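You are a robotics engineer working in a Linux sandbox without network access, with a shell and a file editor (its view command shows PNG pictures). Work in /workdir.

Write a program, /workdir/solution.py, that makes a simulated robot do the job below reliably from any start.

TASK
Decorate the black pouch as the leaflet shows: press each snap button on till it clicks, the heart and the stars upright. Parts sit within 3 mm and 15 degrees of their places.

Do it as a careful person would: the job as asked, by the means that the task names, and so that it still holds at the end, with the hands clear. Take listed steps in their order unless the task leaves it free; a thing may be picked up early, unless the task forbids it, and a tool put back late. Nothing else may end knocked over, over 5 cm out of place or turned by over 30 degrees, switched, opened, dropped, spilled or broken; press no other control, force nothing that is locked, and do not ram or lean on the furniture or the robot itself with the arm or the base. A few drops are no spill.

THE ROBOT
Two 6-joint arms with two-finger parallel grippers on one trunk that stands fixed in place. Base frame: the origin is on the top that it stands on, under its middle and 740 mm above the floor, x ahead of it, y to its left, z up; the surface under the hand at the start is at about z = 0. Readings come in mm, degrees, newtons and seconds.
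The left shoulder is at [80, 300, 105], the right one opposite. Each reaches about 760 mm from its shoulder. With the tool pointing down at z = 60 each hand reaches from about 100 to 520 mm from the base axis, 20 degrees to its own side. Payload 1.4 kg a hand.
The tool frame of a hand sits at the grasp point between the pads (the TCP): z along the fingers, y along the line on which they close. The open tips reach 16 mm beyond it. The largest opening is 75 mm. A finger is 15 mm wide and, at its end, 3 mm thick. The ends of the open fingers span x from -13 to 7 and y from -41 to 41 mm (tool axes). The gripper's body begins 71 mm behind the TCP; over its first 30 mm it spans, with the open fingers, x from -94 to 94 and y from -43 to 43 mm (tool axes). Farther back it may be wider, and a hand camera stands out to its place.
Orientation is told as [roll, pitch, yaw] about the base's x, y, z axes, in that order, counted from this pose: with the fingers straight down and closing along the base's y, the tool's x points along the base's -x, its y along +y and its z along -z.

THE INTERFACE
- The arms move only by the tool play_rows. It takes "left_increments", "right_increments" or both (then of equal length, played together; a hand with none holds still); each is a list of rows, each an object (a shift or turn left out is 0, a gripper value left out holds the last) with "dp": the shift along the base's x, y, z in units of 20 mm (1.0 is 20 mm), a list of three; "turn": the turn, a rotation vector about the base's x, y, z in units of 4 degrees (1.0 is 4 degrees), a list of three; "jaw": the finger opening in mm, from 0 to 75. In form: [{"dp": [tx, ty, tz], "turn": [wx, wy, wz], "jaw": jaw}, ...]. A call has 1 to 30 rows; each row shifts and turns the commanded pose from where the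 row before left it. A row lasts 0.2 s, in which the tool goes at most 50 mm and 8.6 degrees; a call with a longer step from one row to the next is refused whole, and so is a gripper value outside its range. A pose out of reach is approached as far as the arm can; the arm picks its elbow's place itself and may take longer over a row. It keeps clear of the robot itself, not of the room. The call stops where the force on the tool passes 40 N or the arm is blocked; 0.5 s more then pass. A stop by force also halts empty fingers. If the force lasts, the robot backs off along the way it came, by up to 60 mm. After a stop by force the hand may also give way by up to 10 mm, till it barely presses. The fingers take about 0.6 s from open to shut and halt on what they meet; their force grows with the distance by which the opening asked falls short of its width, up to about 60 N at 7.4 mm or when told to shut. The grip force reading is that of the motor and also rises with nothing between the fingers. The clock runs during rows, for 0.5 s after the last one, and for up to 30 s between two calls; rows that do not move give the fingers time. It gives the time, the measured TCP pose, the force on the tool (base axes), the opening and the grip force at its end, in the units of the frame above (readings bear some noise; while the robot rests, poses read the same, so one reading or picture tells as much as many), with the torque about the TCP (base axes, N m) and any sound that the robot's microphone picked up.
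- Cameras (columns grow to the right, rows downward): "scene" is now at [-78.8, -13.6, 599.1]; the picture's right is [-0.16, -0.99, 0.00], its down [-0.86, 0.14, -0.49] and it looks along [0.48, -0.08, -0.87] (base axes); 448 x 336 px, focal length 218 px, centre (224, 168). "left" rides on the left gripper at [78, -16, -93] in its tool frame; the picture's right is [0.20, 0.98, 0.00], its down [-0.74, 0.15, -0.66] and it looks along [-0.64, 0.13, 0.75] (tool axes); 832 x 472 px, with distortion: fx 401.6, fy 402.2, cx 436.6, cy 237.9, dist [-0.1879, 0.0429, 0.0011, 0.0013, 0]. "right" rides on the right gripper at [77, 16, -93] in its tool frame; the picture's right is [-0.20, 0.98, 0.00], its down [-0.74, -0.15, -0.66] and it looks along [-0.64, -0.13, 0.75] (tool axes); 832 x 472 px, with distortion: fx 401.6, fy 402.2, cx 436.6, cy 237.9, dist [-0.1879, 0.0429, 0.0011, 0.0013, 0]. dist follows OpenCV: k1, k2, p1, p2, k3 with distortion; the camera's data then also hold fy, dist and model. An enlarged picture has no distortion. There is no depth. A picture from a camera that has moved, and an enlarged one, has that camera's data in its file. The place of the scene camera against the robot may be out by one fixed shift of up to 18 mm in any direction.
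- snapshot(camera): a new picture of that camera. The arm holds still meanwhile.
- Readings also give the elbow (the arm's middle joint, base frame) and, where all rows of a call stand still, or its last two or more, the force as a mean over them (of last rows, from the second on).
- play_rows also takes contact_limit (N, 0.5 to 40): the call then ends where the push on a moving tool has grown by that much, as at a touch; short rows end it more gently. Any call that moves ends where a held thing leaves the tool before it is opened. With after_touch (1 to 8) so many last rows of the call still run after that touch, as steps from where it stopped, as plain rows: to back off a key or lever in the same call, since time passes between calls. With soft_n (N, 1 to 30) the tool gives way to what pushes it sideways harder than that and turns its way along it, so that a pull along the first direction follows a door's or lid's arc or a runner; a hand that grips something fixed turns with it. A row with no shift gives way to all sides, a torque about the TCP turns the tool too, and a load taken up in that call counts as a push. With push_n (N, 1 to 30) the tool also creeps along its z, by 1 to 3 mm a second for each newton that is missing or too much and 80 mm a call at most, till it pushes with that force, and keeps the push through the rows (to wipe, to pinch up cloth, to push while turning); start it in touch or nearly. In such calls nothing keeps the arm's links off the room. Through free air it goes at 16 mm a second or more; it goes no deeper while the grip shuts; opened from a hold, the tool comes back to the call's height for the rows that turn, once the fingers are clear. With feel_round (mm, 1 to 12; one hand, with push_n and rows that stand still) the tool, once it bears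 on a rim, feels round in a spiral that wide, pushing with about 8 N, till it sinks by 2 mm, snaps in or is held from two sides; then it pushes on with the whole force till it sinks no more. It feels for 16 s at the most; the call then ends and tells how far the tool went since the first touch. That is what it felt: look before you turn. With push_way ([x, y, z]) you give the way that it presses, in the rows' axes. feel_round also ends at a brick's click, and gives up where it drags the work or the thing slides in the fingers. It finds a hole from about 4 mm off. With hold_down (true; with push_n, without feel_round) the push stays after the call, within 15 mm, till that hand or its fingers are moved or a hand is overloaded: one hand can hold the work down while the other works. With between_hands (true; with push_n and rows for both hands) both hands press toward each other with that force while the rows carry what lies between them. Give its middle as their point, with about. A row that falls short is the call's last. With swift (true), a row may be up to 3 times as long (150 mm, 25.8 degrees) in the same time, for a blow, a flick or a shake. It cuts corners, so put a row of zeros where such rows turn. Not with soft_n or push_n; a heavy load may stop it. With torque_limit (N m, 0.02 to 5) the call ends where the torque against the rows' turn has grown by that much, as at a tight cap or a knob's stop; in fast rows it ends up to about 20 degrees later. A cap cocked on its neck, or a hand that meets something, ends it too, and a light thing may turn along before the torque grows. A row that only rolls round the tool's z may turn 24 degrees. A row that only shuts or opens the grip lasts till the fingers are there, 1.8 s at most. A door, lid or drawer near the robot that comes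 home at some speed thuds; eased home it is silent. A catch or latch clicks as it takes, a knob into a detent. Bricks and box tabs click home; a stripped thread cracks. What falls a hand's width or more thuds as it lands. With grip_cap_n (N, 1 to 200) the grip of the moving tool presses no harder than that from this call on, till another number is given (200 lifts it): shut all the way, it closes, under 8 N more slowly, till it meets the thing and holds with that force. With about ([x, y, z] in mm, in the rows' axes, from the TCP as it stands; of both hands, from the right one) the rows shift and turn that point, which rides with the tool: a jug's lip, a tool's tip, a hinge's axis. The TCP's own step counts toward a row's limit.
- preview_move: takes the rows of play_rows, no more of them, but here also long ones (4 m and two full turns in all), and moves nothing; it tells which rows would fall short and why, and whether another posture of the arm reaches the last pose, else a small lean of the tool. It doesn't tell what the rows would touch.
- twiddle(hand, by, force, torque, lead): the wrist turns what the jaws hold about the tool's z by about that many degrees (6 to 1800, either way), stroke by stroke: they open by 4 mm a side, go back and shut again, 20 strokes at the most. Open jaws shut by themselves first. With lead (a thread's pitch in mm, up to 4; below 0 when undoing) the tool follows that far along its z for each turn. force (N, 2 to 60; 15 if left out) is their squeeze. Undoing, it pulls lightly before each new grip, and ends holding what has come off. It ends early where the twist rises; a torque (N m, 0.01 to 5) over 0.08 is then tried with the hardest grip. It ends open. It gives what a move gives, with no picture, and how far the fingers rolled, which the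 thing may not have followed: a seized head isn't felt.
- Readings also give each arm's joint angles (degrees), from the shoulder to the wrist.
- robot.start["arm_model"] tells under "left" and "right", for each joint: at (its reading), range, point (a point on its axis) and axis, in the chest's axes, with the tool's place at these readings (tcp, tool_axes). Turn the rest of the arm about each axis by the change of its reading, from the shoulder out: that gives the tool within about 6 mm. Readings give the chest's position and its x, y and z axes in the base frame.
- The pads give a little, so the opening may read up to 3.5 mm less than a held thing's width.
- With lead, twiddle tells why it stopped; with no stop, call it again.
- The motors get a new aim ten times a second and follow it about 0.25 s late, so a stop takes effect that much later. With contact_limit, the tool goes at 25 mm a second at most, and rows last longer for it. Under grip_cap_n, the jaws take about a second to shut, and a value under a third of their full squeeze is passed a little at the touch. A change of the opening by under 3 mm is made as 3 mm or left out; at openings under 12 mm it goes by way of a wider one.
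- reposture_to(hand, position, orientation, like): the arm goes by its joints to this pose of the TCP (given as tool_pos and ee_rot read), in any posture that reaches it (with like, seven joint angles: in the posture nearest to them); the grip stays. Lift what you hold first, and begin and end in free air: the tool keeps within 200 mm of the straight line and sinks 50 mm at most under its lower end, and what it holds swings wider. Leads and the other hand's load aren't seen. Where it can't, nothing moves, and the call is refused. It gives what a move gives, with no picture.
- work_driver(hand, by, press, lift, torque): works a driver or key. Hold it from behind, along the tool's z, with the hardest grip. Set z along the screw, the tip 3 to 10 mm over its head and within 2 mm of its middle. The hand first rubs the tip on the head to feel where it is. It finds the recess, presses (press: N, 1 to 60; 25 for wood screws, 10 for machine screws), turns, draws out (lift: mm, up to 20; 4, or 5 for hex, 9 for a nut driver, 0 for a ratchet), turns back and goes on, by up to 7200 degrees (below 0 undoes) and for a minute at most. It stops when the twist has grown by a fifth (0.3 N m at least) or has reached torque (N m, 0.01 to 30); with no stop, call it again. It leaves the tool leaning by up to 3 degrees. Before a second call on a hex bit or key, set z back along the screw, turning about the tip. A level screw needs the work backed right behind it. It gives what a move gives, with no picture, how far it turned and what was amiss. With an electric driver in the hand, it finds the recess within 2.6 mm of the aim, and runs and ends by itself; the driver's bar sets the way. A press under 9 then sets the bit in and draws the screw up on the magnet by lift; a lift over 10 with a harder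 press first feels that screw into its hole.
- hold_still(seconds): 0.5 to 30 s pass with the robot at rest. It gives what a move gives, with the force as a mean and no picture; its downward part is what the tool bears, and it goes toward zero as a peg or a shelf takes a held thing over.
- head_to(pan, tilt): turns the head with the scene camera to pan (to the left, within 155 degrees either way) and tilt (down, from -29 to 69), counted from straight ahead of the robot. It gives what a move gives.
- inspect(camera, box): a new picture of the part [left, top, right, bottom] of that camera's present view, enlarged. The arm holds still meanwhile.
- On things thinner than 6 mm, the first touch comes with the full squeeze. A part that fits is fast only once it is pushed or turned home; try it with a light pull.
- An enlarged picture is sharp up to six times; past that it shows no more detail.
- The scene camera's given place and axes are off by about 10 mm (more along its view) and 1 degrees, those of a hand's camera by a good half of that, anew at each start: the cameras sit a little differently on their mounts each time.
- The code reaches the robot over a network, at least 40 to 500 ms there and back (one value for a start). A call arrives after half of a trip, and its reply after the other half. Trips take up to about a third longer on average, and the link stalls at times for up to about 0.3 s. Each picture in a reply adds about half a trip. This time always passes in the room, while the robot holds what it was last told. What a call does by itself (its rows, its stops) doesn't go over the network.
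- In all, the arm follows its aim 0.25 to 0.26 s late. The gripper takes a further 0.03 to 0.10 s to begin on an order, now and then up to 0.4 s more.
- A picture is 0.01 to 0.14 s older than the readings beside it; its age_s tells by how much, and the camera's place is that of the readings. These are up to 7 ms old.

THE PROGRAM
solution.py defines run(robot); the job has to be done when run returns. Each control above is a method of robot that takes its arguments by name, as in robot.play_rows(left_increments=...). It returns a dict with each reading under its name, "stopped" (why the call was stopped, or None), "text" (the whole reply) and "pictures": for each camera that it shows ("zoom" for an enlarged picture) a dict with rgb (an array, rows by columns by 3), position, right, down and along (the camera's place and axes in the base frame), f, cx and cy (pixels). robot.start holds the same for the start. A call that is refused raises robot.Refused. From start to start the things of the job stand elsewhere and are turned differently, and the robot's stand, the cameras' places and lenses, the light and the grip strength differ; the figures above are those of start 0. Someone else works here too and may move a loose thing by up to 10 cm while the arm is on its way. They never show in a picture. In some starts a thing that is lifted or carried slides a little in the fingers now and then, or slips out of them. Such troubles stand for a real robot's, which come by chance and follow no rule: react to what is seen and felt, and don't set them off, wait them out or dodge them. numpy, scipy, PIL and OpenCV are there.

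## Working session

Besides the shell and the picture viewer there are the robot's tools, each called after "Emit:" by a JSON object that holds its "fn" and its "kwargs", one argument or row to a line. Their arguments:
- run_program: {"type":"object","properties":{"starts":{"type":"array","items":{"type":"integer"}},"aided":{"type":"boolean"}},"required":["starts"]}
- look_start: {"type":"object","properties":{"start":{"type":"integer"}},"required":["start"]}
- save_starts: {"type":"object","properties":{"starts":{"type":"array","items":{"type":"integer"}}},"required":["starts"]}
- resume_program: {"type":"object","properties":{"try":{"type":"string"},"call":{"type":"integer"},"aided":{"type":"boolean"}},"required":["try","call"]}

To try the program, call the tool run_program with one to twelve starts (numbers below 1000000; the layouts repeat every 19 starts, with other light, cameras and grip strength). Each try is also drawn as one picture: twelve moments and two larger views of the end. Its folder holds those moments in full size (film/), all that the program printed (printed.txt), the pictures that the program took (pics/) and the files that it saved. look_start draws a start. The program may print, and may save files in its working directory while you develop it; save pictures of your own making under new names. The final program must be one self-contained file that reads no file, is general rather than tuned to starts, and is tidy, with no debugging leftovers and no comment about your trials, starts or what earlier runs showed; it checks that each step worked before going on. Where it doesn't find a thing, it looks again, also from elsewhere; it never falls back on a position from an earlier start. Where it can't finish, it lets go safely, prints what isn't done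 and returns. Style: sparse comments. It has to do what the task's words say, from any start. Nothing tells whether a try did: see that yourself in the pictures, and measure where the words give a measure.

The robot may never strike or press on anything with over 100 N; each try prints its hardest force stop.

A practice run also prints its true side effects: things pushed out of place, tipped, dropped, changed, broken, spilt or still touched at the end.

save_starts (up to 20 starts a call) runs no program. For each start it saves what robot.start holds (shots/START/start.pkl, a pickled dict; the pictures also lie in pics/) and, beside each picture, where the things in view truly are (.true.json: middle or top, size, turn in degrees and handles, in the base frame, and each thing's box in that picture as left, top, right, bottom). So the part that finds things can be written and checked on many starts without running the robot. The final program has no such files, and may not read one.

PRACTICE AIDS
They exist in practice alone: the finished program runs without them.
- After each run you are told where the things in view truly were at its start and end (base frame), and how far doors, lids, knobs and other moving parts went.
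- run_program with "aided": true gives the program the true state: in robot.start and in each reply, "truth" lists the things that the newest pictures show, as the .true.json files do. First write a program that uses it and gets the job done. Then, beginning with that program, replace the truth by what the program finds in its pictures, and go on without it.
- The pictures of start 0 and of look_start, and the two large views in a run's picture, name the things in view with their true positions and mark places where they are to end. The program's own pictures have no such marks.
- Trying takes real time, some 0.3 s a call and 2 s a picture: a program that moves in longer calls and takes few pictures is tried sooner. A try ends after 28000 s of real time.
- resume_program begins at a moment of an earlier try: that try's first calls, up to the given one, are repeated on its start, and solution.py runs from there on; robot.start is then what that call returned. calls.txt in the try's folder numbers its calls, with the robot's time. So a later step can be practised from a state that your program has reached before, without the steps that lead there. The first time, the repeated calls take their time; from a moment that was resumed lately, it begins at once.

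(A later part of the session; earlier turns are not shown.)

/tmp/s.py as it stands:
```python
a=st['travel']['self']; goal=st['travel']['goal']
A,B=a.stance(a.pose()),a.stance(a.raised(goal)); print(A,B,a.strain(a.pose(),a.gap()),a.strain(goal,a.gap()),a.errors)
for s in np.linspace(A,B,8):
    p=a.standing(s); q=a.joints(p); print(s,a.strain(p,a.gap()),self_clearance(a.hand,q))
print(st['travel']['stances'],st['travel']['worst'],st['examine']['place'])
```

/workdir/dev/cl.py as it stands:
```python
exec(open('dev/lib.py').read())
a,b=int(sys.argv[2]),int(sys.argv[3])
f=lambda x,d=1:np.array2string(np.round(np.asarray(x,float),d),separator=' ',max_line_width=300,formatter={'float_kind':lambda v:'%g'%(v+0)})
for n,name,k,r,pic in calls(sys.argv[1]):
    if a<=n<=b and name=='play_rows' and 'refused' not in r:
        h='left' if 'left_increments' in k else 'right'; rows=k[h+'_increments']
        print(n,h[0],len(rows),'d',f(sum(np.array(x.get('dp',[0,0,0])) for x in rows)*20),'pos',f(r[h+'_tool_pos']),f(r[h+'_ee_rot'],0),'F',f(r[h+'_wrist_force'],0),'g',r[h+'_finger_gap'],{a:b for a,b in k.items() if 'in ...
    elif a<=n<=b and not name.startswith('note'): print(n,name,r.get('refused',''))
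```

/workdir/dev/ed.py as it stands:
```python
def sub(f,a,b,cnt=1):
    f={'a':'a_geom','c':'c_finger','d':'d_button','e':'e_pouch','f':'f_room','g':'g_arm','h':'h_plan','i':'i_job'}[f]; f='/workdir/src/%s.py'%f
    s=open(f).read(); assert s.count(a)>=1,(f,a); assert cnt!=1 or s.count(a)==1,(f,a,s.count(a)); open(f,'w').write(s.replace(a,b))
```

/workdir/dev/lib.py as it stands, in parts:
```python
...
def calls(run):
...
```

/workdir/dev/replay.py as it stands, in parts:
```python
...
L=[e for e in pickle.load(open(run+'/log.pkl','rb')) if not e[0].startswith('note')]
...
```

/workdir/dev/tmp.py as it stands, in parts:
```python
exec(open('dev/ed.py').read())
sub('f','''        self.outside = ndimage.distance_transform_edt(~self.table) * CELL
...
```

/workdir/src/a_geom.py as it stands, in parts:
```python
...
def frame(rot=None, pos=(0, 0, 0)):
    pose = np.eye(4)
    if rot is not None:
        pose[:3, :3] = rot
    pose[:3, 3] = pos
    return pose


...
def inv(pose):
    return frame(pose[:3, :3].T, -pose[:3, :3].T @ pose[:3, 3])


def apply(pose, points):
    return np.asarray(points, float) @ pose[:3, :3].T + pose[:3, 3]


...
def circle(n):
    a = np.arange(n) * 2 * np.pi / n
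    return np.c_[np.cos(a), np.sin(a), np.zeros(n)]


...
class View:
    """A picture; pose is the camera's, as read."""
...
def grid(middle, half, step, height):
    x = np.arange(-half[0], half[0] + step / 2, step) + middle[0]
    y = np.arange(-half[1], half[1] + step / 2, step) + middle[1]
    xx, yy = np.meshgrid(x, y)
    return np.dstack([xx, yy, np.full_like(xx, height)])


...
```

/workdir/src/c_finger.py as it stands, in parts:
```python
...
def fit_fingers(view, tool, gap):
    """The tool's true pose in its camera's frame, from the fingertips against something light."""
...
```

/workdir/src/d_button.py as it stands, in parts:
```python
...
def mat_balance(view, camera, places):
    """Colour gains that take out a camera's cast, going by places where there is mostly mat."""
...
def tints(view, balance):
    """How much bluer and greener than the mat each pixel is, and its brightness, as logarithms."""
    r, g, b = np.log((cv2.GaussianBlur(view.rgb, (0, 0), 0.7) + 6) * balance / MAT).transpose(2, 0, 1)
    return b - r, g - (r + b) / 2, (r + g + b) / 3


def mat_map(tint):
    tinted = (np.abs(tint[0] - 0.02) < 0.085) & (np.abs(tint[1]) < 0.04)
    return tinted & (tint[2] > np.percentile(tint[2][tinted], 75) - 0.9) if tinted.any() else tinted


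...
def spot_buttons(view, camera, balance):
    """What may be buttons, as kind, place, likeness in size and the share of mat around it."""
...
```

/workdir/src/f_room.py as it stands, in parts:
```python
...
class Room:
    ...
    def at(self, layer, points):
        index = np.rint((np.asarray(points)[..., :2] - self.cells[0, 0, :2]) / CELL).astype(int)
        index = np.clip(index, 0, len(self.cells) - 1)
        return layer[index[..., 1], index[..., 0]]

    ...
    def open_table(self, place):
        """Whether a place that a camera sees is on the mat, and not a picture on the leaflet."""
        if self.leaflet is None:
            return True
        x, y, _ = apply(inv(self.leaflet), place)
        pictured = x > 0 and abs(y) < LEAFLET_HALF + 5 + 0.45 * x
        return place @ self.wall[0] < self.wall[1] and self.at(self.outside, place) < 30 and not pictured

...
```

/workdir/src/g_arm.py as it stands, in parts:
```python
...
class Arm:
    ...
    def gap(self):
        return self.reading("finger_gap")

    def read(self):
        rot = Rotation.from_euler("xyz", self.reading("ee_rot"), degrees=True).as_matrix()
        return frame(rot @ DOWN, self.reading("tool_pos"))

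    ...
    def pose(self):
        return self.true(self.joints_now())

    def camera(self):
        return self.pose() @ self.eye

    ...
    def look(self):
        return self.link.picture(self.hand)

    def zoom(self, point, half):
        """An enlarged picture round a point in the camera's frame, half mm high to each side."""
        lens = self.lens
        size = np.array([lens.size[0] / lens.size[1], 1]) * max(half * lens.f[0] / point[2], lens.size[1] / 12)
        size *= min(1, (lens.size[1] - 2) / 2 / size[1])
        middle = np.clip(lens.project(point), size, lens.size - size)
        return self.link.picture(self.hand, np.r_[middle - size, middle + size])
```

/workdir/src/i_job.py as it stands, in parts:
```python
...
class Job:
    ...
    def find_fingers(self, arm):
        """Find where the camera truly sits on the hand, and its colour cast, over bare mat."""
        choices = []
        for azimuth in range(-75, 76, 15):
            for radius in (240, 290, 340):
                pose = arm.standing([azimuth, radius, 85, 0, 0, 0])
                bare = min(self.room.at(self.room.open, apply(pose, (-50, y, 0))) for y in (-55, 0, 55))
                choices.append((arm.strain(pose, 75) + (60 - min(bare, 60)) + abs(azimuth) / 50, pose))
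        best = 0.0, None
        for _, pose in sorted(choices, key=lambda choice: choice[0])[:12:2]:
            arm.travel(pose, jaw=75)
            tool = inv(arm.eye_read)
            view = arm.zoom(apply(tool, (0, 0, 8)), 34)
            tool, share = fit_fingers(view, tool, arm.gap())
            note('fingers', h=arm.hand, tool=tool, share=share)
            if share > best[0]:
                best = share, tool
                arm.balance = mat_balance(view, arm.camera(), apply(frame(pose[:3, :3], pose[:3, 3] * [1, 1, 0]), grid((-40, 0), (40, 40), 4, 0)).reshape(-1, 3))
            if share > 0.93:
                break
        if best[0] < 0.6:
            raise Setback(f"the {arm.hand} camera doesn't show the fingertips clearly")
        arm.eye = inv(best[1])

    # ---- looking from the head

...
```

```bash
cd /workdir; cat src/f_room.py; grep -n "def spot_buttons" -A62 src/d_button.py; python - <<'E'
exec(open('dev/lib.py').read())
for n,name,k,r,pic in calls('runs/035_start37'):
    if name in('snapshot','inspect') and n<115:
        t=[t for t in r.get('truth') or [] if 'heart' in t['name']]
        print(n,k['camera'][0]+name[0],np.round(pic['position']).tolist() if k['camera']!='scene' and name=='snapshot' else '', 'HEART' if t else '',end=' | ')
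E
```

```text
# ---------------------------------------------------------------- the table, and what the arms must keep clear of

JOINT_RANGE = {"left": np.array([(-173, 148), (-88, 118), (2, 175), (-88, 88), (-88, 88), (-118, 118)]),
               "right": np.array([(-148, 173), (-88, 118), (2, 175), (-88, 88), (-88, 88), (-118, 118)])}
LEAFLET_HALF, LEAFLET_DEPTH, LEAFLET_TOP, LEAFLET_LEAN = 210.0, 193.0, 265.0, np.radians(20)
HAND_BALLS = np.array([(-79, 28, -87, 16), (-79, -28, -87, 16), (-5, 28, -87, 16), (-5, -28, -87, 16),
                       (-44, 0, -108, 38), (-44, 0, -155, 38), (-40, 0, -55, 18)], float)
GUARD_BALLS = np.array([(85, -19, -119, 17), (-36, 0, -155, 37), (-71, 45, -65, 25), (-71, -45, -65, 25),
                        (-8, 48, -60, 23), (-8, -48, -60, 23), (0, 39, -2, 12), (0, -39, -2, 12)], float)
POLE = [([(8, 0, 81), (-121, 0, 371)], 23), ([(0, 0, 29), (-6, 0, 35)], 52)]
CELL = 5.0


def bulk(hand, q, gap):
    """Balls that cover the hand and the wrist, as centres and radii; the last two are the fingertips."""
    _, _, wrist, root, tool = links(hand, q)
    balls = np.r_[HAND_BALLS, [(78, -16 * SIDE[hand], -93, 20), (-12, gap / 2 + 6, -35, 18), (-12, -gap / 2 - 6, -35, 18),
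                               (0, gap / 2, 8, 9), (0, -gap / 2, 8, 9)]]
    motor = root + 58 * rz(q[0]) @ ry(q[1:4].sum() - 180)[:, 0]
    return np.r_[[wrist, motor], apply(tool, balls[:, :3])], np.r_[45, 35, balls[:, 3]]


def from_rod(points, a, b):
    t = np.clip((points - a) @ (b - a) / ((b - a) @ (b - a)), 0, 1)
    return norm(points - a - t[:, None] * (b - a))


def self_clearance(hand, q):
    """The room between a hand and the robot's own parts, as far as the arm insists on it."""
    shoulder, elbow, wrist, root, tool = links(hand, q)
    motor = root + rz(q[0]) @ ry(q[1:4].sum() - 180) @ [80, 0, -7]
    centres = np.r_[apply(tool, GUARD_BALLS[:, :3] * [1, SIDE[hand], 1]), [motor], np.linspace(wrist, elbow, 6)[:4]]
    radii = np.r_[GUARD_BALLS[:, 3], 27, 56, 39, 39, 39]
    plates = [(foot(side) + [(0, -71, 42), (0, 71, 42)], 41) for side in SIDE]
    gaps = [from_rod(centres, *np.array(ends)) - radii - r for ends, r in plates + POLE]
    return min(np.min(gaps), (from_rod(centres, shoulder, elbow) - radii - 45)[:-4].min())


def skeleton(hand, q):
    """Balls that cover a whole arm."""
    shoulder, elbow, wrist, root, _ = links(hand, q)
    centres, radii = bulk(hand, q, 75)
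    rods = np.r_[np.linspace(foot(hand), shoulder, 4), np.linspace(shoulder, elbow, 9), np.linspace(elbow, wrist, 9), [root]]
    return np.r_[rods, centres], np.r_[np.full(len(rods), 48.0), radii]


def robot_mask(view, joints):
    """The pixels of a scene picture that the arms and the camera's pole may cover."""
    mask = np.zeros(view.grey.shape, np.uint8)
    parts = [(np.linspace((0, 0, 0), (-95, 0, 380), 16), np.r_[42, np.full(15, 16.0)])]
    for hand, q in joints.items():
        parts += [skeleton(hand, q), (foot(hand) + np.outer([-70, -35, 35, 70], (0, 1, 0)), np.full(4, 40.0))]
    for centres, radii in parts:
        for point, radius in zip(apply(inv(view.pose), centres), radii):
            if point[2] > 80:
                middle = np.clip(view.project(point), -9999, 9999).astype(int).tolist()
                cv2.circle(mask, middle, int((radius + 16) * view.f[0] * norm(point) / point[2] ** 2), 1, -1)
    return mask > 0


class Room:
    """A map of the table from the scene camera, with the leaflet and the wall behind it."""

    def __init__(self):
        self.cells = grid((250, 0), (900, 900), CELL, 0)
        self.seen, self.mat, self.pale, self.dark = np.zeros((4, *self.cells.shape[:2]), bool)
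        self.table = np.ones_like(self.mat)
        self.open = self.wide_open = self.outside = np.zeros(self.mat.shape)
        self.leaflet = self.wall = None

    def at(self, layer, points):
        index = np.rint((np.asarray(points)[..., :2] - self.cells[0, 0, :2]) / CELL).astype(int)
        index = np.clip(index, 0, len(self.cells) - 1)
        return layer[index[..., 1], index[..., 0]]

    def add(self, view, balance, hidden):
        local = apply(inv(view.pose), self.cells)
        pixels = view.project(local)
        tint = tints(view, balance)
        mat = mat_map(tint)
        level = tint[2] - np.median(tint[2][mat] if mat.any() else tint[2])
        seen = view.shows(pixels) & (local[..., 2] > 50) & (view.sample(hidden.astype(np.float32), pixels) == 0)
        pale = ~mat & (level > -0.7) & (np.abs(tint[0] + 0.2) < 0.13)
        self.seen |= seen
        for layer, image in ((self.mat, mat), (self.pale, pale), (self.dark, level < -0.85)):
            layer[seen] = view.sample(image.astype(np.float32), pixels)[seen] > 0.5
        large = ndimage.binary_opening(self.seen & ~self.mat, np.ones((9, 9)))
        self.open = ndimage.distance_transform_edt(self.mat) * CELL
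        self.wide_open = ndimage.distance_transform_edt(~large) * CELL

    def find_bounds(self):
        """Find the mat's outline, then the leaflet's foot within it, then the wall and the mat's other edges."""
        solid = cv2.morphologyEx(self.mat.astype(np.uint8), cv2.MORPH_OPEN, np.ones((7, 7)))
        count, labels = cv2.connectedComponents(cv2.dilate(solid, np.ones((25, 25))))
        if count < 2:
            return False
        solid = (solid > 0) & (labels == 1 + np.bincount(labels[solid > 0])[1:].argmax())
        hull = cv2.convexHull(cv2.findNonZero(solid.astype(np.uint8)))
        self.table = cv2.fillConvexPoly(np.zeros(solid.shape, np.uint8), hull, 1) > 0
        inner = ndimage.distance_transform_edt(self.table) * CELL > 45
        level = np.select([self.pale, self.mat, self.seen], [1, -1, -0.5], 0).astype(np.float32)
        best = 0.25, None
        for way in np.arange(-90, 90.1, 1.5):
            points = grid((450, 0), (350, 800), CELL, 0) @ rz(way).T
            strip = cv2.blur(self.at(level, points), (3, int(2 * LEAFLET_HALF / CELL) + 1))
            step = (strip[:, 4:] - strip[:, :-4]) / 2 * self.at(inner, points[:, 2:-2])
            k = np.unravel_index(step.argmax(), step.shape)
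            if step[k] > best[0]:
                best = step[k], frame(rz(way), points[:, 2:-2][k])
        if best[1] is None:
            return False
        self.leaflet = best[1]
        ways = [self.leaflet[:3, :3] @ rz(a)[:, 0] for a in np.arange(-16, 16.1, 1)]
        depths = [self.cells[solid] @ way for way in ways]
        k = np.argmax([(depth > depth.max() - 15).sum() for depth in depths])
        self.wall = ways[k], max(depths[k].max(), self.leaflet[:3, 3] @ ways[k] + LEAFLET_DEPTH)
        level = (self.cells @ rz(heading(ways[k])))[..., :2]
        self.outside = np.maximum(level - level[solid].max(0), level[solid].min(0) - level).max(-1)
        return True

    def clearance(self, centres, radii):
        if self.leaflet is None:
            return np.inf
        x, y, z = apply(inv(self.leaflet), centres).T
        face = (np.abs(x - LEAFLET_DEPTH / 2) - LEAFLET_DEPTH / 2) * np.cos(LEAFLET_LEAN) + z * np.sin(LEAFLET_LEAN)
        gaps = np.c_[face, np.abs(y) - LEAFLET_HALF - 10, z - LEAFLET_TOP]
        leaflet = norm(np.maximum(gaps, 0)) + np.minimum(gaps.max(1), 0)
        return (np.minimum(leaflet, self.wall[1] - 15 - centres @ self.wall[0]) - radii).min()

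    def open_table(self, place):
        """Whether a place that a camera sees is on the mat, and not a picture on the leaflet."""
        if self.leaflet is None:
            return True
        x, y, _ = apply(inv(self.leaflet), place)
        pictured = x > 0 and abs(y) < LEAFLET_HALF + 5 + 0.45 * x
        return place @ self.wall[0] < self.wall[1] and self.at(self.outside, place) < 30 and not pictured

    def dark_places(self):
        """Where the pouch may be, the likeliest first."""
        share = cv2.blur((self.dark & self.table).astype(np.float32), (21, 21))
        share = cv2.GaussianBlur(share, (0, 0), 5)
        top = (share == ndimage.maximum_filter(share, 25)) & (share > 0.25)
        return [place for place in self.cells[top][np.argsort(-share[top])] if self.open_table(place)][:4]
304:def spot_buttons(view, camera, balance):
305-    """What may be buttons, as kind, place, likeness in size and the share of mat around it."""
306-    hues, tint = hue_map(view, balance), tints(view, balance)
307-    mat = mat_map(tint).astype(np.float32)
308-    # Face down, a button shows its metal back, and a round one a crescent of its colour.
309-    maps = [([kind], image, 1.0) for kind in COLOURS for image in colour_maps(hues, kind)] + [(COLOURS, metal_map(tint), 0.24)]
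310-    for kinds, image, weight in maps:
311-        for place, size, breadth in colour_spots(view, camera, image, 10):
312-            crescent = weight == 1 and SHAPES[kinds[0]] is ROUND and size > 14 and 14 < breadth < 26
313-            if crescent or (40 < size < 750 and breadth < 46):
314-                around = view.project(apply(inv(camera), place * [1, 1, 0] + circle(24) * 30))
315-                likeness = max(weight * np.exp(-0.5 * (np.log(size / 300) / 0.7) ** 2), 0.29 * crescent)
316-                yield from ((kind, place, likeness, view.sample(mat, around[None]).mean()) for kind in kinds)
4 ss  HEART | 6 ss   | 10 si   | 12 si   | 14 si   | 17 ri   | 19 rs [197.0, -174.0, 184.0]  | 21 rs [219.0, -227.0, 175.0]  | 23 rs [191.0, -166.0, 173.0]  | 25 rs [133.0, -68.0, 172.0]  | 26 ri   | 30 si   | 32 si   | 34 si   | 36 li   | 38 ls [194.0, -17.0, 144.0]  | 40 ls [143.0, -83.0, 127.0] HEART | 42 ls [238.0, -24.0, 125.0] HEART | 44 ls [110.0, 61.0, 162.0]  | 45 li   | 47 ls [103.0, 389.0, 232.0]  | 49 ls [155.0, 321.0, 231.0]  | 51 ls [140.0, 242.0, 230.0]  | 53 ls [108.0, 67.0, 161.0]  | 54 li   | 56 ls [77.0, 199.0, 231.0]  | 59 ls [343.0, 381.0, 231.0]  | 62 ls [170.0, 544.0, 235.0] HEART | 64 ls [105.0, 83.0, 160.0]  | 65 li   | 67 ls [113.0, 56.0, 159.0]  | 68 li   | 70 ls [320.0, 234.0, 234.0] HEART | 73 ls [44.0, 398.0, 232.0]  | 76 rs [95.0, -372.0, 241.0] HEART | 78 rs [134.0, -322.0, 241.0] HEART | 80 rs [121.0, -257.0, 239.0] HEART | 82 rs [73.0, -227.0, 240.0]  | 85 rs [324.0, -371.0, 221.0] HEART | 88 rs [144.0, -536.0, 228.0] HEART | 90 rs [304.0, -262.0, 225.0]  | 93 rs [49.0, -374.0, 241.0]  | 95 rs [231.0, -235.0, 173.0]  | 97 rs [242.0, -156.0, 169.0]  | 99 rs [182.0, -221.0, 169.0]  | 100 ri   | 102 rs [217.0, -188.0, 171.0]  | 103 ri   |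 105 rs [215.0, -142.0, 173.0]  | 107 rs [213.0, -190.0, 170.0]  | 108 ri   | 110 rs [257.0, -176.0, 170.0]  | 112 rs [250.0, -205.0, 170.0]  | 
```

```bash
cd /workdir; cat dev/pic.py; python dev/pic.py runs/035_start37 4,76,78,88 640 2; cat dev/replay.py; cat dev/swap.py
```

```text
exec(open('dev/lib.py').read())
want=[int(x) for x in sys.argv[2].split(',')]; W=int(sys.argv[3]) if len(sys.argv)>3 else 640; ims=[]
for n,name,k,r,pic in calls(sys.argv[1]):
    if n in want and r.get('pictures'):
        im=cv2.resize(np.asarray(pic['rgb'])[...,::-1].astype(np.uint8),(W,W*472//832),interpolation=cv2.INTER_AREA); cv2.putText(im,str(n),(4,18),0,.6,(0,0,255),2); ims.append(im)
sheet(ims,min(len(ims),int(sys.argv[4]) if len(sys.argv)>4 else 2))
"replay a run offline with its own solution.py; on the n-th call or a Setback matching text, drop into a snippet"
import sys,pickle
run,snippet=sys.argv[1],sys.argv[2]
src=open(run+'/solution.py').read()
G={'__name__':'x'}; exec(compile(src,run+'/solution.py','exec'),G)
L=[e for e in pickle.load(open(run+'/log.pkl','rb')) if not e[0].startswith('note')]
class Done(BaseException): pass
class Fake:
    Refused=type('Refused',(Exception,),{}); start=L[0][2]; n=0
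    def __getattr__(s,name):
        def f(**k):
            Fake.n+=1
            if Fake.n>=len(L) or Fake.n==G.get('STOP_AT'): hook(); raise Done()
            assert L[Fake.n][0]==name,(Fake.n,name,L[Fake.n][0])
            if 'refused' in L[Fake.n][2]: raise Fake.Refused(L[Fake.n][2]['refused'])
            return dict(L[Fake.n][2])
        return f
def hook():
    f=sys._getframe(1); st={}
    while f:
        st.setdefault(f.f_code.co_name,f.f_locals); f=f.f_back
    print(Fake.n,list(st)); G['st']=st; G['L']=L; G['TROUBLES']=(G['Setback'],); exec(open(snippet).read() if snippet.endswith('.py') else snippet,G)
G['dump']=lambda:None
when=sys.argv[3]
if when.isdigit(): G['STOP_AT']=int(when)
else:
    def init(s,*a):
        Exception.__init__(s,*a)
        if when in str(a[0]) and Fake.n>=int(sys.argv[4] if len(sys.argv)>4 else 0): hook(); raise Done()
    G['Setback'].__init__=init
try: G['run'](Fake())
except Done: pass
import glob as _g,time
N={'note':lambda *a,**k:None}
for _f in sorted(_g.glob('src/[a-w]_*.py')): exec(open(_f).read(),N)
job=st['run']['job'] if 'job' in st['run'] else st['decorate']['self']
job.__class__=N['Job']; job.room.__class__=N['Room']
job.room.__dict__.setdefault("outside",np.zeros(job.room.mat.shape))
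for a in job.arms: a.__class__=N['Arm']; a.__dict__.setdefault('setbacks',0); a.__dict__.setdefault('balks',[])
```

View /workdir/pics/a.png

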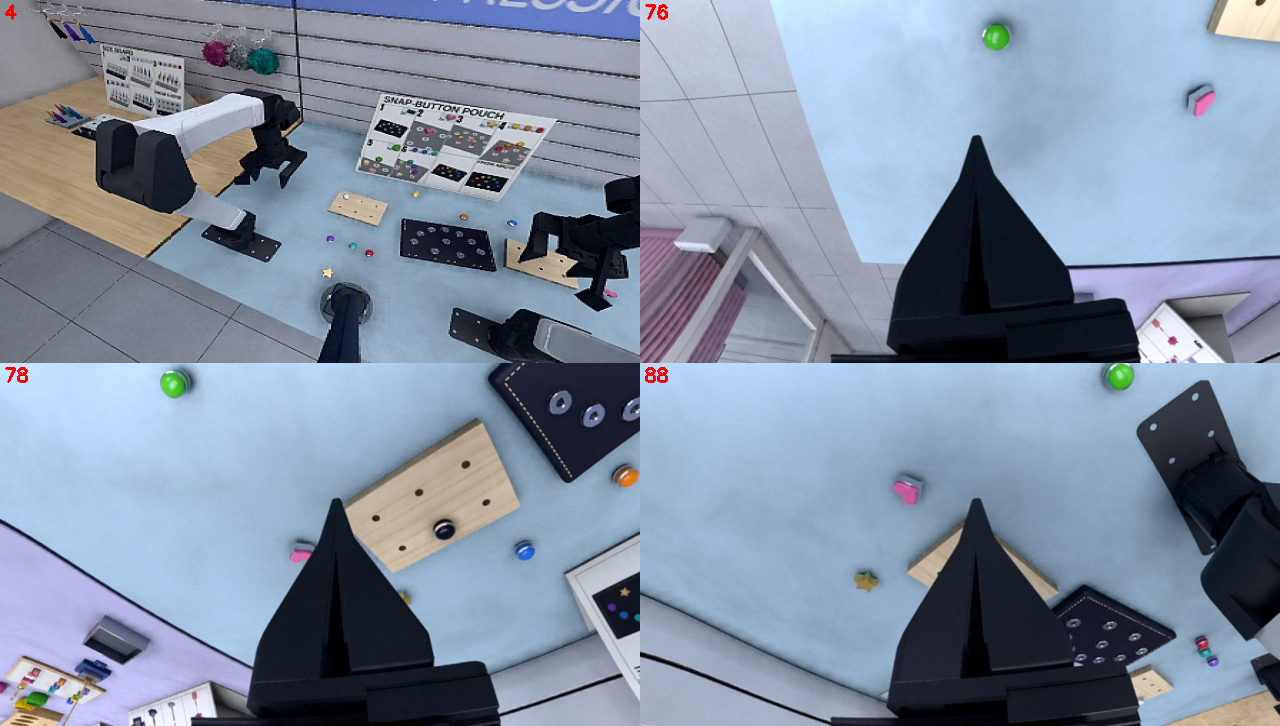

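```bash
cd /workdir; cat > dev/s1.py <<'E'
job=st['decorate']['self']; r=job.room; arm=job.arms[1]
view=View(L[88][2]['pictures']['right'])
for kind,place,lik,mat in spot_buttons(view,arm.camera(),arm.balance):
    if kind=='heart': print(kind,np.round(place),round(lik,2),round(mat,2),r.open_table(place),r.at(r.outside,place),apply(inv(r.leaflet),place).round(),r.wall)
im=np.zeros(r.mat.shape+(3,),np.uint8); im[r.seen]=(80,80,80); im[r.mat]=(200,160,100); im[r.pale]=255; im[r.dark]=(20,20,20); im[np.abs(r.outside)<4]=(0,0,255)
for p in [(261,-487,0),(80,300,0),(80,-300,0)]:
    i=np.rint((np.array(p[:2])-r.cells[0,0,:2])/5).astype(int); cv2.circle(im,tuple(i.tolist()),3,(255,0,255),-1)
cv2.imwrite('pics/a.png',cv2.resize(im.transpose(1,0,2)[::-1,::-1],None,fx=2,fy=2,interpolation=0))
E
python dev/replay.py runs/035_start37 dev/s1.py 89
```

```text
89 ['f', 'call', 'play', 'travel', 'sweep', 'searches', 'locate', 'fetch', 'do_step', '<lambda>', 'insist', 'decorate', 'run', '<module>']
heart [ 286. -478.   10.] 0.99 0.0 True -252.2926960169749 [-236. -406.   10.] (array([1.  , 0.02, 0.  ]), np.float64(709.5681180734482))
heart [157.  -7.  10.] 0.67 0.0 True -247.093630835664 [-314.   77.   10.] (array([1.  , 0.02, 0.  ]), np.float64(709.5681180734482))
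heart [ 183. -251.   10.] 0.2 0.0 True -272.8132221132213 [-314. -169.   10.] (array([1.  , 0.02, 0.  ]), np.float64(709.5681180734482))
heart [ 167. -196.   10.] 0.13 0.0 True -253.77615056414402 [-325. -112.   10.] (array([1.  , 0.02, 0.  ]), np.float64(709.5681180734482))
heart [ 240. -496.   10.] 0.01 0.0 True -238.0803388793068 [-283. -418.   10.] (array([1.  , 0.02, 0.  ]), np.float64(709.5681180734482))
heart [ 395. -407.   10.] 0.08 0.04 True -321.6965030937736 [-120. -346.   10.] (array([1.  , 0.02, 0.  ]), np.float64(709.5681180734482))
heart [  28. -192.   10.] 0.04 0.04 True -118.88397375021762 [-462.  -94.   10.] (array([1.  , 0.02, 0.  ]), np.float64(709.5681180734482))
heart [  20. -246.   10.] 0.02 0.04 True -107.92561444460313 [-476. -146.   10.] (array([1.  , 0.02, 0.  ]), np.float64(709.5681180734482))
heart [ 162. -347.   10.] 0.01 0.0 True -246.15905112276954 [-345. -262.   10.] (array([1.  , 0.02, 0.  ]), np.float64(709.5681180734482))
heart [ 94. -68.  10.] 0.01 0.04 True -185.96836270785707 [-383.   22.   10.] (array([1.  , 0.02, 0.  ]), np.float64(709.5681180734482))
heart [473. 179.  10.] 0.08 0.0 True -231.4990297154514 [ 19. 229.  10.] (array([1.  , 0.02, 0.  ]), np.float64(709.5681180734482))
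setbacks []
```

View /workdir/pics/a.png

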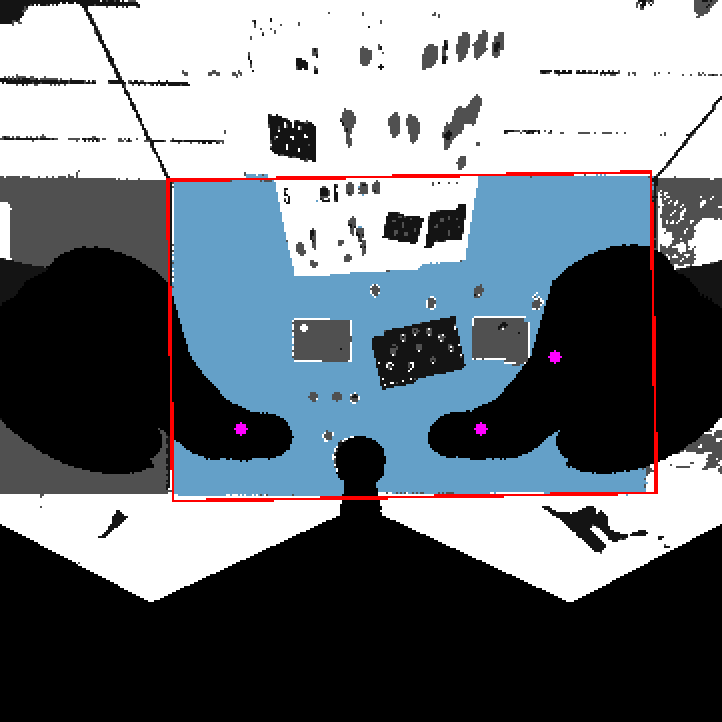

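```bash
cd /workdir; sed -n 1,140p src/d_button.py | grep -n "def mat_balance" ; grep -n "def tints" -B32 -A48 src/d_button.py; cat > dev/s1.py <<'E'
job=st['decorate']['self']; r=job.room; arm=job.arms[1]
print(arm.balance,job.arms[0].balance,job.balance)
for n,h in ((17,'zoom'),(76,'right'),(88,'right'),(19,'right')):
    view=View(L[n][2]['pictures'][h]); t=tints(view,arm.balance); 
    print(n,[np.round(np.percentile(x,(25,50,75)),2) for x in t], mat_map(t).mean(), view.rgb[100,400])
E
python dev/replay.py runs/035_start37 dev/s1.py 89;  python dev/pic.py runs/035_start37 17,36 640 2
```

```text
28:def mat_balance(view, camera, places):
8-           "heart": (332, 20, 0.24), "star": (44, 26, 0.14)}
9-
10-
11-def hue_map(view, balance):
12-    hsv = cv2.cvtColor(view.rgb * balance.astype(np.float32), cv2.COLOR_RGB2HSV)
13-    return hsv[..., 0], hsv[..., 1] * hsv[..., 2] / (hsv[..., 2] + 25), hsv[..., 2]
14-
15-
16-def colour_maps(hues, kind):
17-    """The pixels that have a button's colour; for gold, once more without the pale ones, such as wood."""
18-    hue, width, least = COLOURS[kind]
19-    return [(np.abs(wrap(hues[0] - hue)) < width) & (hues[1] > pale) for pale in (least, 0.42)[:1 + (kind == "star")]]
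20-
21-
22-def chroma_map(view, kind):
23-    """How far each pixel leans toward a button's hue; unlike colour_maps it keeps edges in their place."""
24-    way = np.cos(np.radians(COLOURS[kind][0] - np.array([0, 120, 240])))
25-    return cv2.GaussianBlur(view.rgb @ way.astype(np.float32), (0, 0), 0.8)
26-
27-
28-def mat_balance(view, camera, places):
29-    """Colour gains that take out a camera's cast, going by places where there is mostly mat."""
30-    pixels = view.project(apply(inv(camera), places))
31-    colours = view.sample(view.rgb, pixels[None])[0][view.shows(pixels)] + 6
32-    if len(colours) < 50:
33-        return np.ones(3)
34-    colours = colours[colours.sum(1) > 0.6 * np.percentile(colours.sum(1), 90)]
35-    blue = np.log(colours[:, 2] / colours[:, 0])
36-    gain = MAT / np.median(colours[np.abs(blue - np.percentile(blue, 70, method="nearest")) < 0.04], 0)
37-    return gain / gain.mean()
38-
39-
40:def tints(view, balance):
41-    """How much bluer and greener than the mat each pixel is, and its brightness, as logarithms."""
42-    r, g, b = np.log((cv2.GaussianBlur(view.rgb, (0, 0), 0.7) + 6) * balance / MAT).transpose(2, 0, 1)
43-    return b - r, g - (r + b) / 2, (r + g + b) / 3
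44-
45-
46-def mat_map(tint):
47-    tinted = (np.abs(tint[0] - 0.02) < 0.085) & (np.abs(tint[1]) < 0.04)
48-    return tinted & (tint[2] > np.percentile(tint[2][tinted], 75) - 0.9) if tinted.any() else tinted
49-
50-
51-def metal_map(tint):
52-    """The pixels that may show bare metal, which is redder than the mat but has little colour."""
53-    mat = mat_map(tint)
54-    grey = (tint[0] / 2 + tint[1] < -0.055) & (ndimage.maximum_filter(np.abs(tint[0]), 5) < 0.6)
55-    return grey & (tint[2] > np.median(tint[2][mat] if mat.any() else tint[2]) - 1.3)
56-
57-
58-def rings(outline, levels):
59-    return np.array([outline * [scale, scale, 0] + [0, 0, z] for scale, z in levels])
60-
61-
62-def ring_axes(ring):
63-    along = unit(np.roll(ring, -1, 0) - np.roll(ring, 1, 0))
64-    return along, np.cross(along, UP)
65-
66-
67-def stack_outline(view, pose, stack):
68-    """The silhouette of like rings, one over the other."""
69-    along, out = ring_axes(stack[0])
70-    normals = picture_normals(view, pose, stack[len(stack) // 2], along, out)
71-    level = (view.project(apply(pose, stack)) * normals).sum(-1).argmax(0)
72-    return stack[level, np.arange(len(level))], normals
73-
74-
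75-class Shape:
76-    """layers holds (rings, coloured) from the stud up."""
77-
78-    def __init__(self, layers, period, rim):
79-        self.layers, self.period = layers, period
80-        stud = rings(circle(8), [(2.8, 0)])[0]
81-        self.hull = np.concatenate([stud, *rings(rim, [(1, STUD)]), *(s.reshape(-1, 3) for s, _ in layers)])
82-        self.middle = np.array([0, 0, 8.0])
83-
84-    def draw(self, view, pose, low, scale, size):
85-        canvas = np.zeros((size, size), np.uint8)
86-        for stack, coloured in self.layers[::1 if inv(pose)[2, 3] > 8 else -1]:
87-            pixels = np.clip((view.project(apply(pose, stack)) - low) * scale * 16, -3e4, 3e4).astype(np.int32)
88-            if self.period == 0:
89 ['f', 'call', 'play', 'travel', 'sweep', 'searches', 'locate', 'fetch', 'do_step', '<lambda>', 'insist', 'decorate', 'run', '<module>']
[1.1  1.01 0.9 ] [1.07 1.01 0.92] [1.04 1.01 0.95]
17 [array([-0.07, -0.04,  0.06]), array([-0.01, -0.  ,  0.  ]), array([4.03, 4.67, 4.92])] 0.4416154454722493 [ 77.  94. 115.]
76 [array([-0.26, -0.11, -0.1 ]), array([-0.05, -0.02, -0.01]), array([5.13, 5.34, 5.41])] 0.0022459664276401566 [174. 202. 234.]
88 [array([-0.1 , -0.09, -0.08]), array([-0.05, -0.01, -0.01]), array([4.49, 5.23, 5.3 ])] 0.017374409224250327 [142. 166. 193.]
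19 [array([-0.14, -0.09,  0.06]), array([-0.09, -0.03, -0.  ]), array([3.65, 4.89, 5.19])] 0.02266847294654498 [20. 21. 38.]
setbacks []
```

View /workdir/pics/a.png

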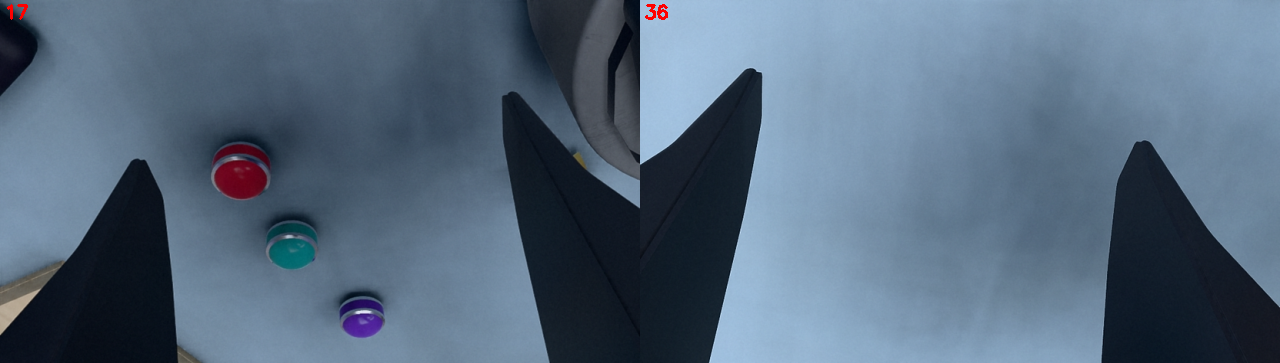

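```bash
cd /workdir; sed -n 1,9p src/d_button.py; cat > dev/t72.py <<'E'
exec(open('dev/lib.py').read())
for run in sorted(glob.glob('runs/035_*'))+sorted(glob.glob('runs/034_*')):
    bal={}; P={}
    for n,name,k,r,pic in calls(run):
        if name=='note:measure': bal[k['h']]=k['balance']
        if name in('snapshot',) and k['camera']!='scene': P.setdefault(k['camera'],[]).append(pic)
    for h in bal:
        rows=[]
        for pic in P[h][::3][:12]:
            t=np.array([x[::6,::6].ravel() for x in tints(View(pic),bal[h])])
            m=(np.abs(t[0])<.17)&(np.abs(t[1])<.035)&(t[2]>4.2)
            rows.append(t[:,m])
        t=np.concatenate(rows,1)
        print(run[5:],h[0],' '.join('%5.2f'%np.median(t[0][np.abs(t[2]-l)<.08]) if (np.abs(t[2]-l)<.08).sum()>300 else '  -  ' for l in (4.4,4.6,4.8,5,5.15,5.3,5.45)),'| g %.3f'%np.median(t[1]))
E
python dev/t72.py
```

```text
# ---------------------------------------------------------------- the buttons (origin at the stud's end, z through the face, y upright)

STUD, HEART_LEAN = 3.0, 18.0
MAT = np.array([0.82, 0.94, 1.0])
COLOURS = {"red": (352, 20, 0.45), "orange": (26, 15, 0.45), "yellow": (47, 14, 0.45), "green": (108, 34, 0.4),
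           "teal": (176, 20, 0.52), "blue": (216, 22, 0.55), "purple": (263, 28, 0.36),
           "heart": (332, 20, 0.24), "star": (44, 26, 0.14)}

035_start25 r   -     -     -    0.01  0.00 -0.01 -0.01 | g -0.004
035_start25 l -0.01  0.01  0.02  0.01 -0.00 -0.01 -0.02 | g 0.000
035_start26 r   -     -     -   -0.00 -0.01 -0.02 -0.02 | g 0.002
035_start26 l -0.08 -0.01  0.01  0.00 -0.01 -0.01 -0.01 | g -0.002
035_start37 r  0.01 -0.03 -0.06 -0.08 -0.09 -0.10 -0.10 | g -0.007
035_start37 l -0.00  0.04  0.01 -0.02 -0.04 -0.04 -0.05 | g -0.004
035_start38 r  0.03  0.04  0.01 -0.02 -0.03 -0.04 -0.05 | g 0.000
035_start38 l   -    0.04  0.00 -0.02 -0.03 -0.04   -   | g -0.003
035_start39 r   -     -    0.01 -0.01 -0.04 -0.04 -0.05 | g 0.007
035_start39 l  0.03  0.04  0.02  0.00 -0.01 -0.02 -0.02 | g -0.001
035_start40 l -0.08 -0.00 -0.00 -0.02 -0.02 -0.03 -0.03 | g 0.002
035_start40 r   -     -    0.01  0.00 -0.01 -0.01 -0.02 | g 0.001
035_start41 r   -     -   -0.03 -0.01 -0.02 -0.03 -0.03 | g -0.002
035_start41 l -0.08 -0.01  0.01  0.01 -0.00 -0.01 -0.01 | g 0.001
035_start42 l -0.09 -0.03  0.02  0.01  0.00 -0.00 -0.02 | g 0.001
035_start42 r   -     -     -     -   -0.00 -0.02 -0.03 | g -0.005
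035_start43 r -0.06   -   -0.02 -0.03 -0.04 -0.04 -0.04 | g 0.000
035_start43 l   -     -     -    0.00 -0.01 -0.02 -0.02 | g -0.002
035_start44 r   -     -    0.01  0.00 -0.02 -0.02 -0.02 | g 0.004
035_start44 l -0.01  0.01 -0.01 -0.02 -0.03 -0.04 -0.04 | g 0.003
035_start6 r   -     -     -    0.01 -0.00 -0.01 -0.02 | g -0.002
035_start6 l -0.12   -    0.03  0.02 -0.01 -0.02 -0.03 | g 0.001
035_start7 r   -     -    0.03  0.01 -0.01 -0.02 -0.02 | g 0.001
035_start7 l -0.03  0.02  0.00 -0.02 -0.03 -0.03 -0.03 | g 0.004
034_start0 r -0.00  0.02  0.02  0.01 -0.01 -0.02 -0.02 | g 0.001
034_start0 l -0.00  0.01  0.01 -0.01 -0.01 -0.02 -0.02 | g 0.001
034_start1 r -0.07 -0.08 -0.00 -0.00 -0.01 -0.01 -0.01 | g -0.002
034_start1 l   -     -   -0.00  0.01 -0.01 -0.01 -0.02 | g -0.004
034_start13 r -0.05  0.03  0.01 -0.02 -0.03 -0.04 -0.05 | g -0.002
034_start13 l   -     -    0.02 -0.01 -0.02 -0.02 -0.03 | g -0.000
034_start16 r  0.01  0.01  0.00 -0.02 -0.03 -0.03   -   | g 0.003
034_start16 l   -     -    0.02 -0.00 -0.02 -0.03 -0.04 | g -0.003
034_start25 r   -     -    0.02  0.01 -0.00 -0.01 -0.01 | g -0.003
034_start25 l -0.06 -0.08  0.02  0.01  0.00 -0.01 -0.02 | g 0.003
034_start3 r   -     -   -0.06 -0.00 -0.01 -0.02 -0.02 | g -0.002
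034_start3 l -0.02  0.02  0.02  0.01 -0.00 -0.01 -0.01 | g -0.002
034_start7 r -0.05 -0.06  0.02 -0.00 -0.02 -0.03 -0.03 | g -0.002
034_start7 l   -    0.04  0.01 -0.01 -0.03 -0.03 -0.03 | g 0.003
034_start9 r   -   -0.05 -0.00  0.00 -0.01 -0.03 -0.03 | g 0.001
034_start9 l -0.05  0.01  0.00 -0.01 -0.01 -0.02 -0.02 | g 0.003
```

```bash
cd /workdir; python - <<'E'
exec(open('dev/ed.py').read())
sub('i','''            if share > best[0]:
                best = share, tool
                arm.balance = mat_balance(view, arm.camera(), apply(frame(pose[:3, :3], pose[:3, 3] * [1, 1, 0]), grid((-40, 0), (40, 40), 4, 0)).reshape(-1, 3))
''','''            best = max(best, (share, tool), key=lambda fit: fit[0])
''')
sub('i','''        arm.eye = inv(best[1])
''','''        arm.eye = inv(best[1])
        arm.balance = mat_balance(arm.look(), arm.camera(), self.room.cells[self.room.open > 15])
''')
sub('i','''            view = arm.zoom(apply(tool, (0, 0, 8)), 34)
            tool, share = fit_fingers(view, tool, arm.gap())
''','''            tool, share = fit_fingers(arm.zoom(apply(tool, (0, 0, 8)), 34), tool, arm.gap())
''')
E
python dev/rep.py runs/035_start6 125 185 | cut -c1-150; python dev/cl.py runs/035_start6 135 160 | cut -c1-130
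```

```text
125 measure l star 0.94 ('[194.2 184.8 0]', 1)
125 grasp l 1.3 tilt 0 q [-35 -9 138 50 0 25]
128 fit 1.0 d [-0.5 -0.4 0.8] [0 0.8 -0.3] at [-3 -0.6 30.5] gap 40.5
130 fit 1.0 d [0.4 -0.4 0.6] [-0.2 0.1 -0.1] at [-3.8 -1.8 10.6] gap 40.5
133 shut [0 -1.8 -0.6] 25.5
135 fit 1.0 d [-1.1 0 0.4] [-1.4 -0.1 -1.7] at [-4.4 0 10.2] gap 25.5
140 pouch l 9.3 [331.5 89.8 0.7 -0.2 0.1 -94.6]
141 fit 1.0 d [-0.3 -0.2 0.4] [1.7 -0.1 1] at [-4.2 -0.1 10] gap 25.5
141 attempt 0.0
148 aimed [-0.26 0.11 -1.1]
149 push 14 -3.6 [1 -2 11] SNAP
150 snapped 2
155 pouch l 8.9 [331.7 90.1 1.1 -0.1 0.1 -94.5]
156 fit 0.92 d [-0.3 0 0.7] [0.6 0.1 -0.5] at [-3.6 0 29.1] gap 34.4
156 confirm star [-0.2 0 0.1 -0.5 0.2 0.5]
160 measure l red 0.93 ('[126.6 332.5 3.2]', 1)
160 grasp l 75.7 tilt 27 q [32 2 139 66 -2 3]
163 fit 1.0 d [-0.1 0.6 0.1] [0 -0.7 0] at [-1.2 0.1 31.9] gap 32.7
168 fit 1.0 d [-0.5 0.7 0.7] [-0.2 -0.6 -0.1] at [-4 0.3 32.1] gap 32.7
168 setback 3 the left hand has met something
172 measure l red 0.94 ('[128.1 333.8 2.6]', 1)
172 grasp l 121.3 tilt 35 q [33 11 136 68 -2 2]
175 fit 1.0 d [0.9 0.8 -0.9] [0.7 1.3 0.5] at [-2.1 0 30.4] gap 33.1
178 fit 1.0 d [-0.3 -0.6 0.7] [-0.3 0 -0.2] at [2.1 -1.7 19.4] gap 33.1
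178 setback 3 the left hand has met something
183 measure l red 0.94 ('[128.2 333.1 2.3]', 1)
183 setback 3 no hand can get at the red button
135 inspect 
136 l 6 d [0 0 34.9] pos [196.2 188.8 65.1] [1 2 -5] F [0 0 -1] g 25.5    
137 l 9 d [112.5 -119.3 0.4] pos [310.8 69.3 67.6] [-2 2 -38] F [-1 1 0] g 25.5    
138 l 6 d [-2.1 0.2 -12.2] pos [307.8 68.2 58.3] [-2 2 -38] F [-1 0 0] g 25.5    
139 l 6 d [0.9 1.3 -2.9] pos [308.7 69.4 55.3] [-2 2 -38] F [0 0 1] g 25.5    
140 snapshot 
141 inspect 
142 l 6 d [-2.8 0.3 -15.6] pos [307 70 39.6] [0 2 -37] F [0 0 2] g 25.5    
143 l 6 d [-1.1 -0.3 0.1] pos [304.9 69.4 38.8] [0 2 -37] F [0 1 0] g 25.5    
144 l 6 d [0.7 0.2 0.6] pos [305.2 69.7 38.6] [0 2 -37] F [1 0 1] g 25.5    
145 l 6 d [0.5 0 0.8] pos [305.8 69.1 41.4] [0 2 -37] F [1 0 0] g 25.5    
146 l 6 d [0.1 0.4 -1.2] pos [306.6 70.1 39.5] [0 2 -38] F [0 0 0] g 25.5    
147 l 1 d [-0.5 -0.6 0] pos [306.5 70.2 38.2] [0 2 -37] F [-3 2 -1] g 25.5    
148 l 1 d [-0.1 -0.2 0] pos [306.2 69.6 38.3] [0 2 -36] F [1 -2 1] g 25.5    
149 l 8 d [0 0 0] pos [305.4 69.6 33.5] [0 1 -36] F [1 -2 11] g 25.5 {'push_n': 14, 'push_way': [0, 0, -1]}  snap 
150 l 10 d [0 0 0] pos [305.6 69.7 33.8] [0 1 -36] F [-1 1 4] g 25.5 {'push_n': 1, 'push_way': [0, 0, -1]}   
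151 l 2 d [0 0 0] pos [305.5 69.6 31.6] [0 2 -37] F [-1 0 3] g 34.4    
152 l 2 d [0 0 4.3] pos [305.4 69.7 32] [0 2 -37] F [-1 1 2] g 34.4    
153 l 3 d [-0.1 0 20] pos [304.2 71.4 43.7] [0 3 -37] F [-1 0 -1] g 34.4    
154 l 2 d [1.1 -1.7 8.3] pos [306.3 69.4 53.5] [0 2 -37] F [-1 0 -1] g 34.4    
155 snapshot 
156 inspect 
157 l 3 d [0 0 12.1] pos [305.8 69.2 65] [0 2 -37] F [-1 2 -2] g 34.4    
158 l 20 d [-144.5 293.8 3.2] pos [162.3 361.9 71.1] [2 25 63] F [1 0 0] g 74.5    
159 snapshot 
160 inspect 
```

```bash
cd /workdir; python dev/cl.py runs/035_start6 161 182 | cut -c1-130;  python dev/pic.py runs/035_start6 159,163,168,178 640 2; python dev/rep.py runs/035_start25 0 420 grasp,measure | grep -A1 red; python dev/rep.py runs/035_start44 0 420 grasp,measure,setback,relay | cut -c1-120
```

```text
161 l 7 d [2.3 -17.1 -2.1] pos [164.4 343.4 69.6] [0 30 38] F [-1 -1 -1] g 32.7    
162 l 8 d [-16 -7.9 -26.6] pos [149.4 336.6 44] [1 30 37] F [0 0 0] g 32.7    
163 inspect 
164 l 7 d [-8.3 -5.9 -16.2] pos [143.2 331.1 30.9] [1 29 38] F [3 2 1] g 32.7    
165 l 7 d [-1.7 -0.3 -2.4] pos [143.4 331.5 31.1] [1 29 38] F [2 -1 0] g 32.7    
166 l 7 d [-1.8 -0.6 -2.6] pos [145.4 332.7 33.7] [0 28 37] F [2 1 2] g 32.7    
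167 l 3 d [5.3 4 13.3] pos [147 335.6 45.6] [0 29 36] F [0 -1 -1] g 32.7    
168 inspect 
169 l 3 d [7.5 5.5 17.7] pos [154.9 341.7 64.2] [0 29 36] F [0 -1 -1] g 32.7    
170 l 7 d [2.6 18.3 4.3] pos [155.8 360.1 69.2] [2 26 63] F [0 -1 0] g 75.0    
171 snapshot 
172 inspect 
173 l 7 d [12.5 -12.4 0.8] pos [169.8 346.7 70.3] [0 37 38] F [-1 0 0] g 33.1    
174 l 11 d [-18.3 -9 -29] pos [151.5 338.9 42.8] [0 38 37] F [0 0 0] g 33.1    
175 inspect 
176 l 7 d [-8.5 -6.4 -14.1] pos [149 338.1 30.1] [0 37 37] F [2 2 6] g 33.1    
177 l 2 d [2.8 2.1 5] pos [148.6 337.7 31.4] [0 38 37] F [2 0 3] g 33.1    
178 inspect 
179 l 3 d [9.3 7 16.3] pos [153.6 341.4 46.9] [0 39 37] F [-1 0 0] g 33.1    
180 l 6 d [12.5 7.1 22.7] pos [167 348.9 70.6] [-1 33 36] F [1 -1 -1] g 33.1    
181 l 7 d [-9.5 11.2 -1.7] pos [158.5 360.9 69.4] [1 26 63] F [0 0 0] g 75.0    
182 snapshot 
183 measure l red 0.93 ('[146 322.9 3.3]', 1)
183 grasp l 72.7 tilt 27 q [27 4 137 66 -5 8]
36 measure r heart 0.95 ('[476 -148.9 -3.1]', 12)
36 grasp r 32.8 tilt 9 q [19 29 93 37 2 -1]
48 relay heart r cost -0.3 lean 11 -> 0 [190 10 0]
60 measure r heart 0.96 ('[191.4 9.2 0.2]', 21)
60 grasp l 8.7 tilt 18 q [-76 20 107 55 3 -68]
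66 measure l heart 0.93 ('[191.1 4 5.3]', 17)
66 grasp l 4.8 tilt 18 q [-74 19 105 56 -1 -68]
99 measure l star 0.47 ('[422.6 310 -10.1]', 1)
102 measure l star 0.92 ('[222.6 179.7 -0.7]', 2)
102 grasp l 2.2 tilt 0 q [-30 -3 133 49 -2 20]
130 measure l star 0.94 ('[404.6 401.1 -2]', 2)
130 grasp l 1.4 tilt 0 q [13 28 94 56 1 -29]
164 measure l red 0.94 ('[149.9 332.1 3.8]', 1)
164 grasp l 77.6 tilt 27 q [39 4 136 66 -7 13]
198 measure l orange 0.93 ('[187 -73.2 6.2]', 2)
198 grasp l 0.7 tilt 0 q [-71 38 77 63 -1 -1]
227 measure l yellow 0.93 ('[418 308.7 -1.5]', 1)
227 grasp l 1.7 tilt 9 q [1 24 99 48 1 -1]
261 measure r green 0.92 ('[229.9 -120.4 0]', 1)
261 grasp l 3.8 tilt 9 q [-68 46 62 63 0 -4]
266 measure l green 0.92 ('[232.3 -116.7 6.6]', 2)
266 grasp l 2.2 tilt 9 q [-68 42 69 58 -1 -4]
271 setback 6 the left hand has met something
277 measure r green 0.92 ('[232 -120.9 0]', 1)
277 grasp l 4.5 tilt 9 q [-66 45 65 67 9 66]
282 measure l green 0.92 ('[232.1 -116.9 6.3]', 2)
282 grasp l 3.1 tilt 9 q [-65 41 70 63 8 65]
316 measure l teal 0.9 ('[165.1 211 -0.1]', 0)
316 grasp l 3.7 tilt 9 q [-27 -8 139 57 -4 27]
348 measure l blue 0.91 ('[137 -16.9 5.6]', 2)
348 grasp l 1.3 tilt 0 q [-75 23 99 56 -1 3]
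376 measure l purple 0.91 ('[228.4 417.8 0.3]', 1)
376 grasp l 1.2 tilt 0 q [34 1 129 50 1 2]
```

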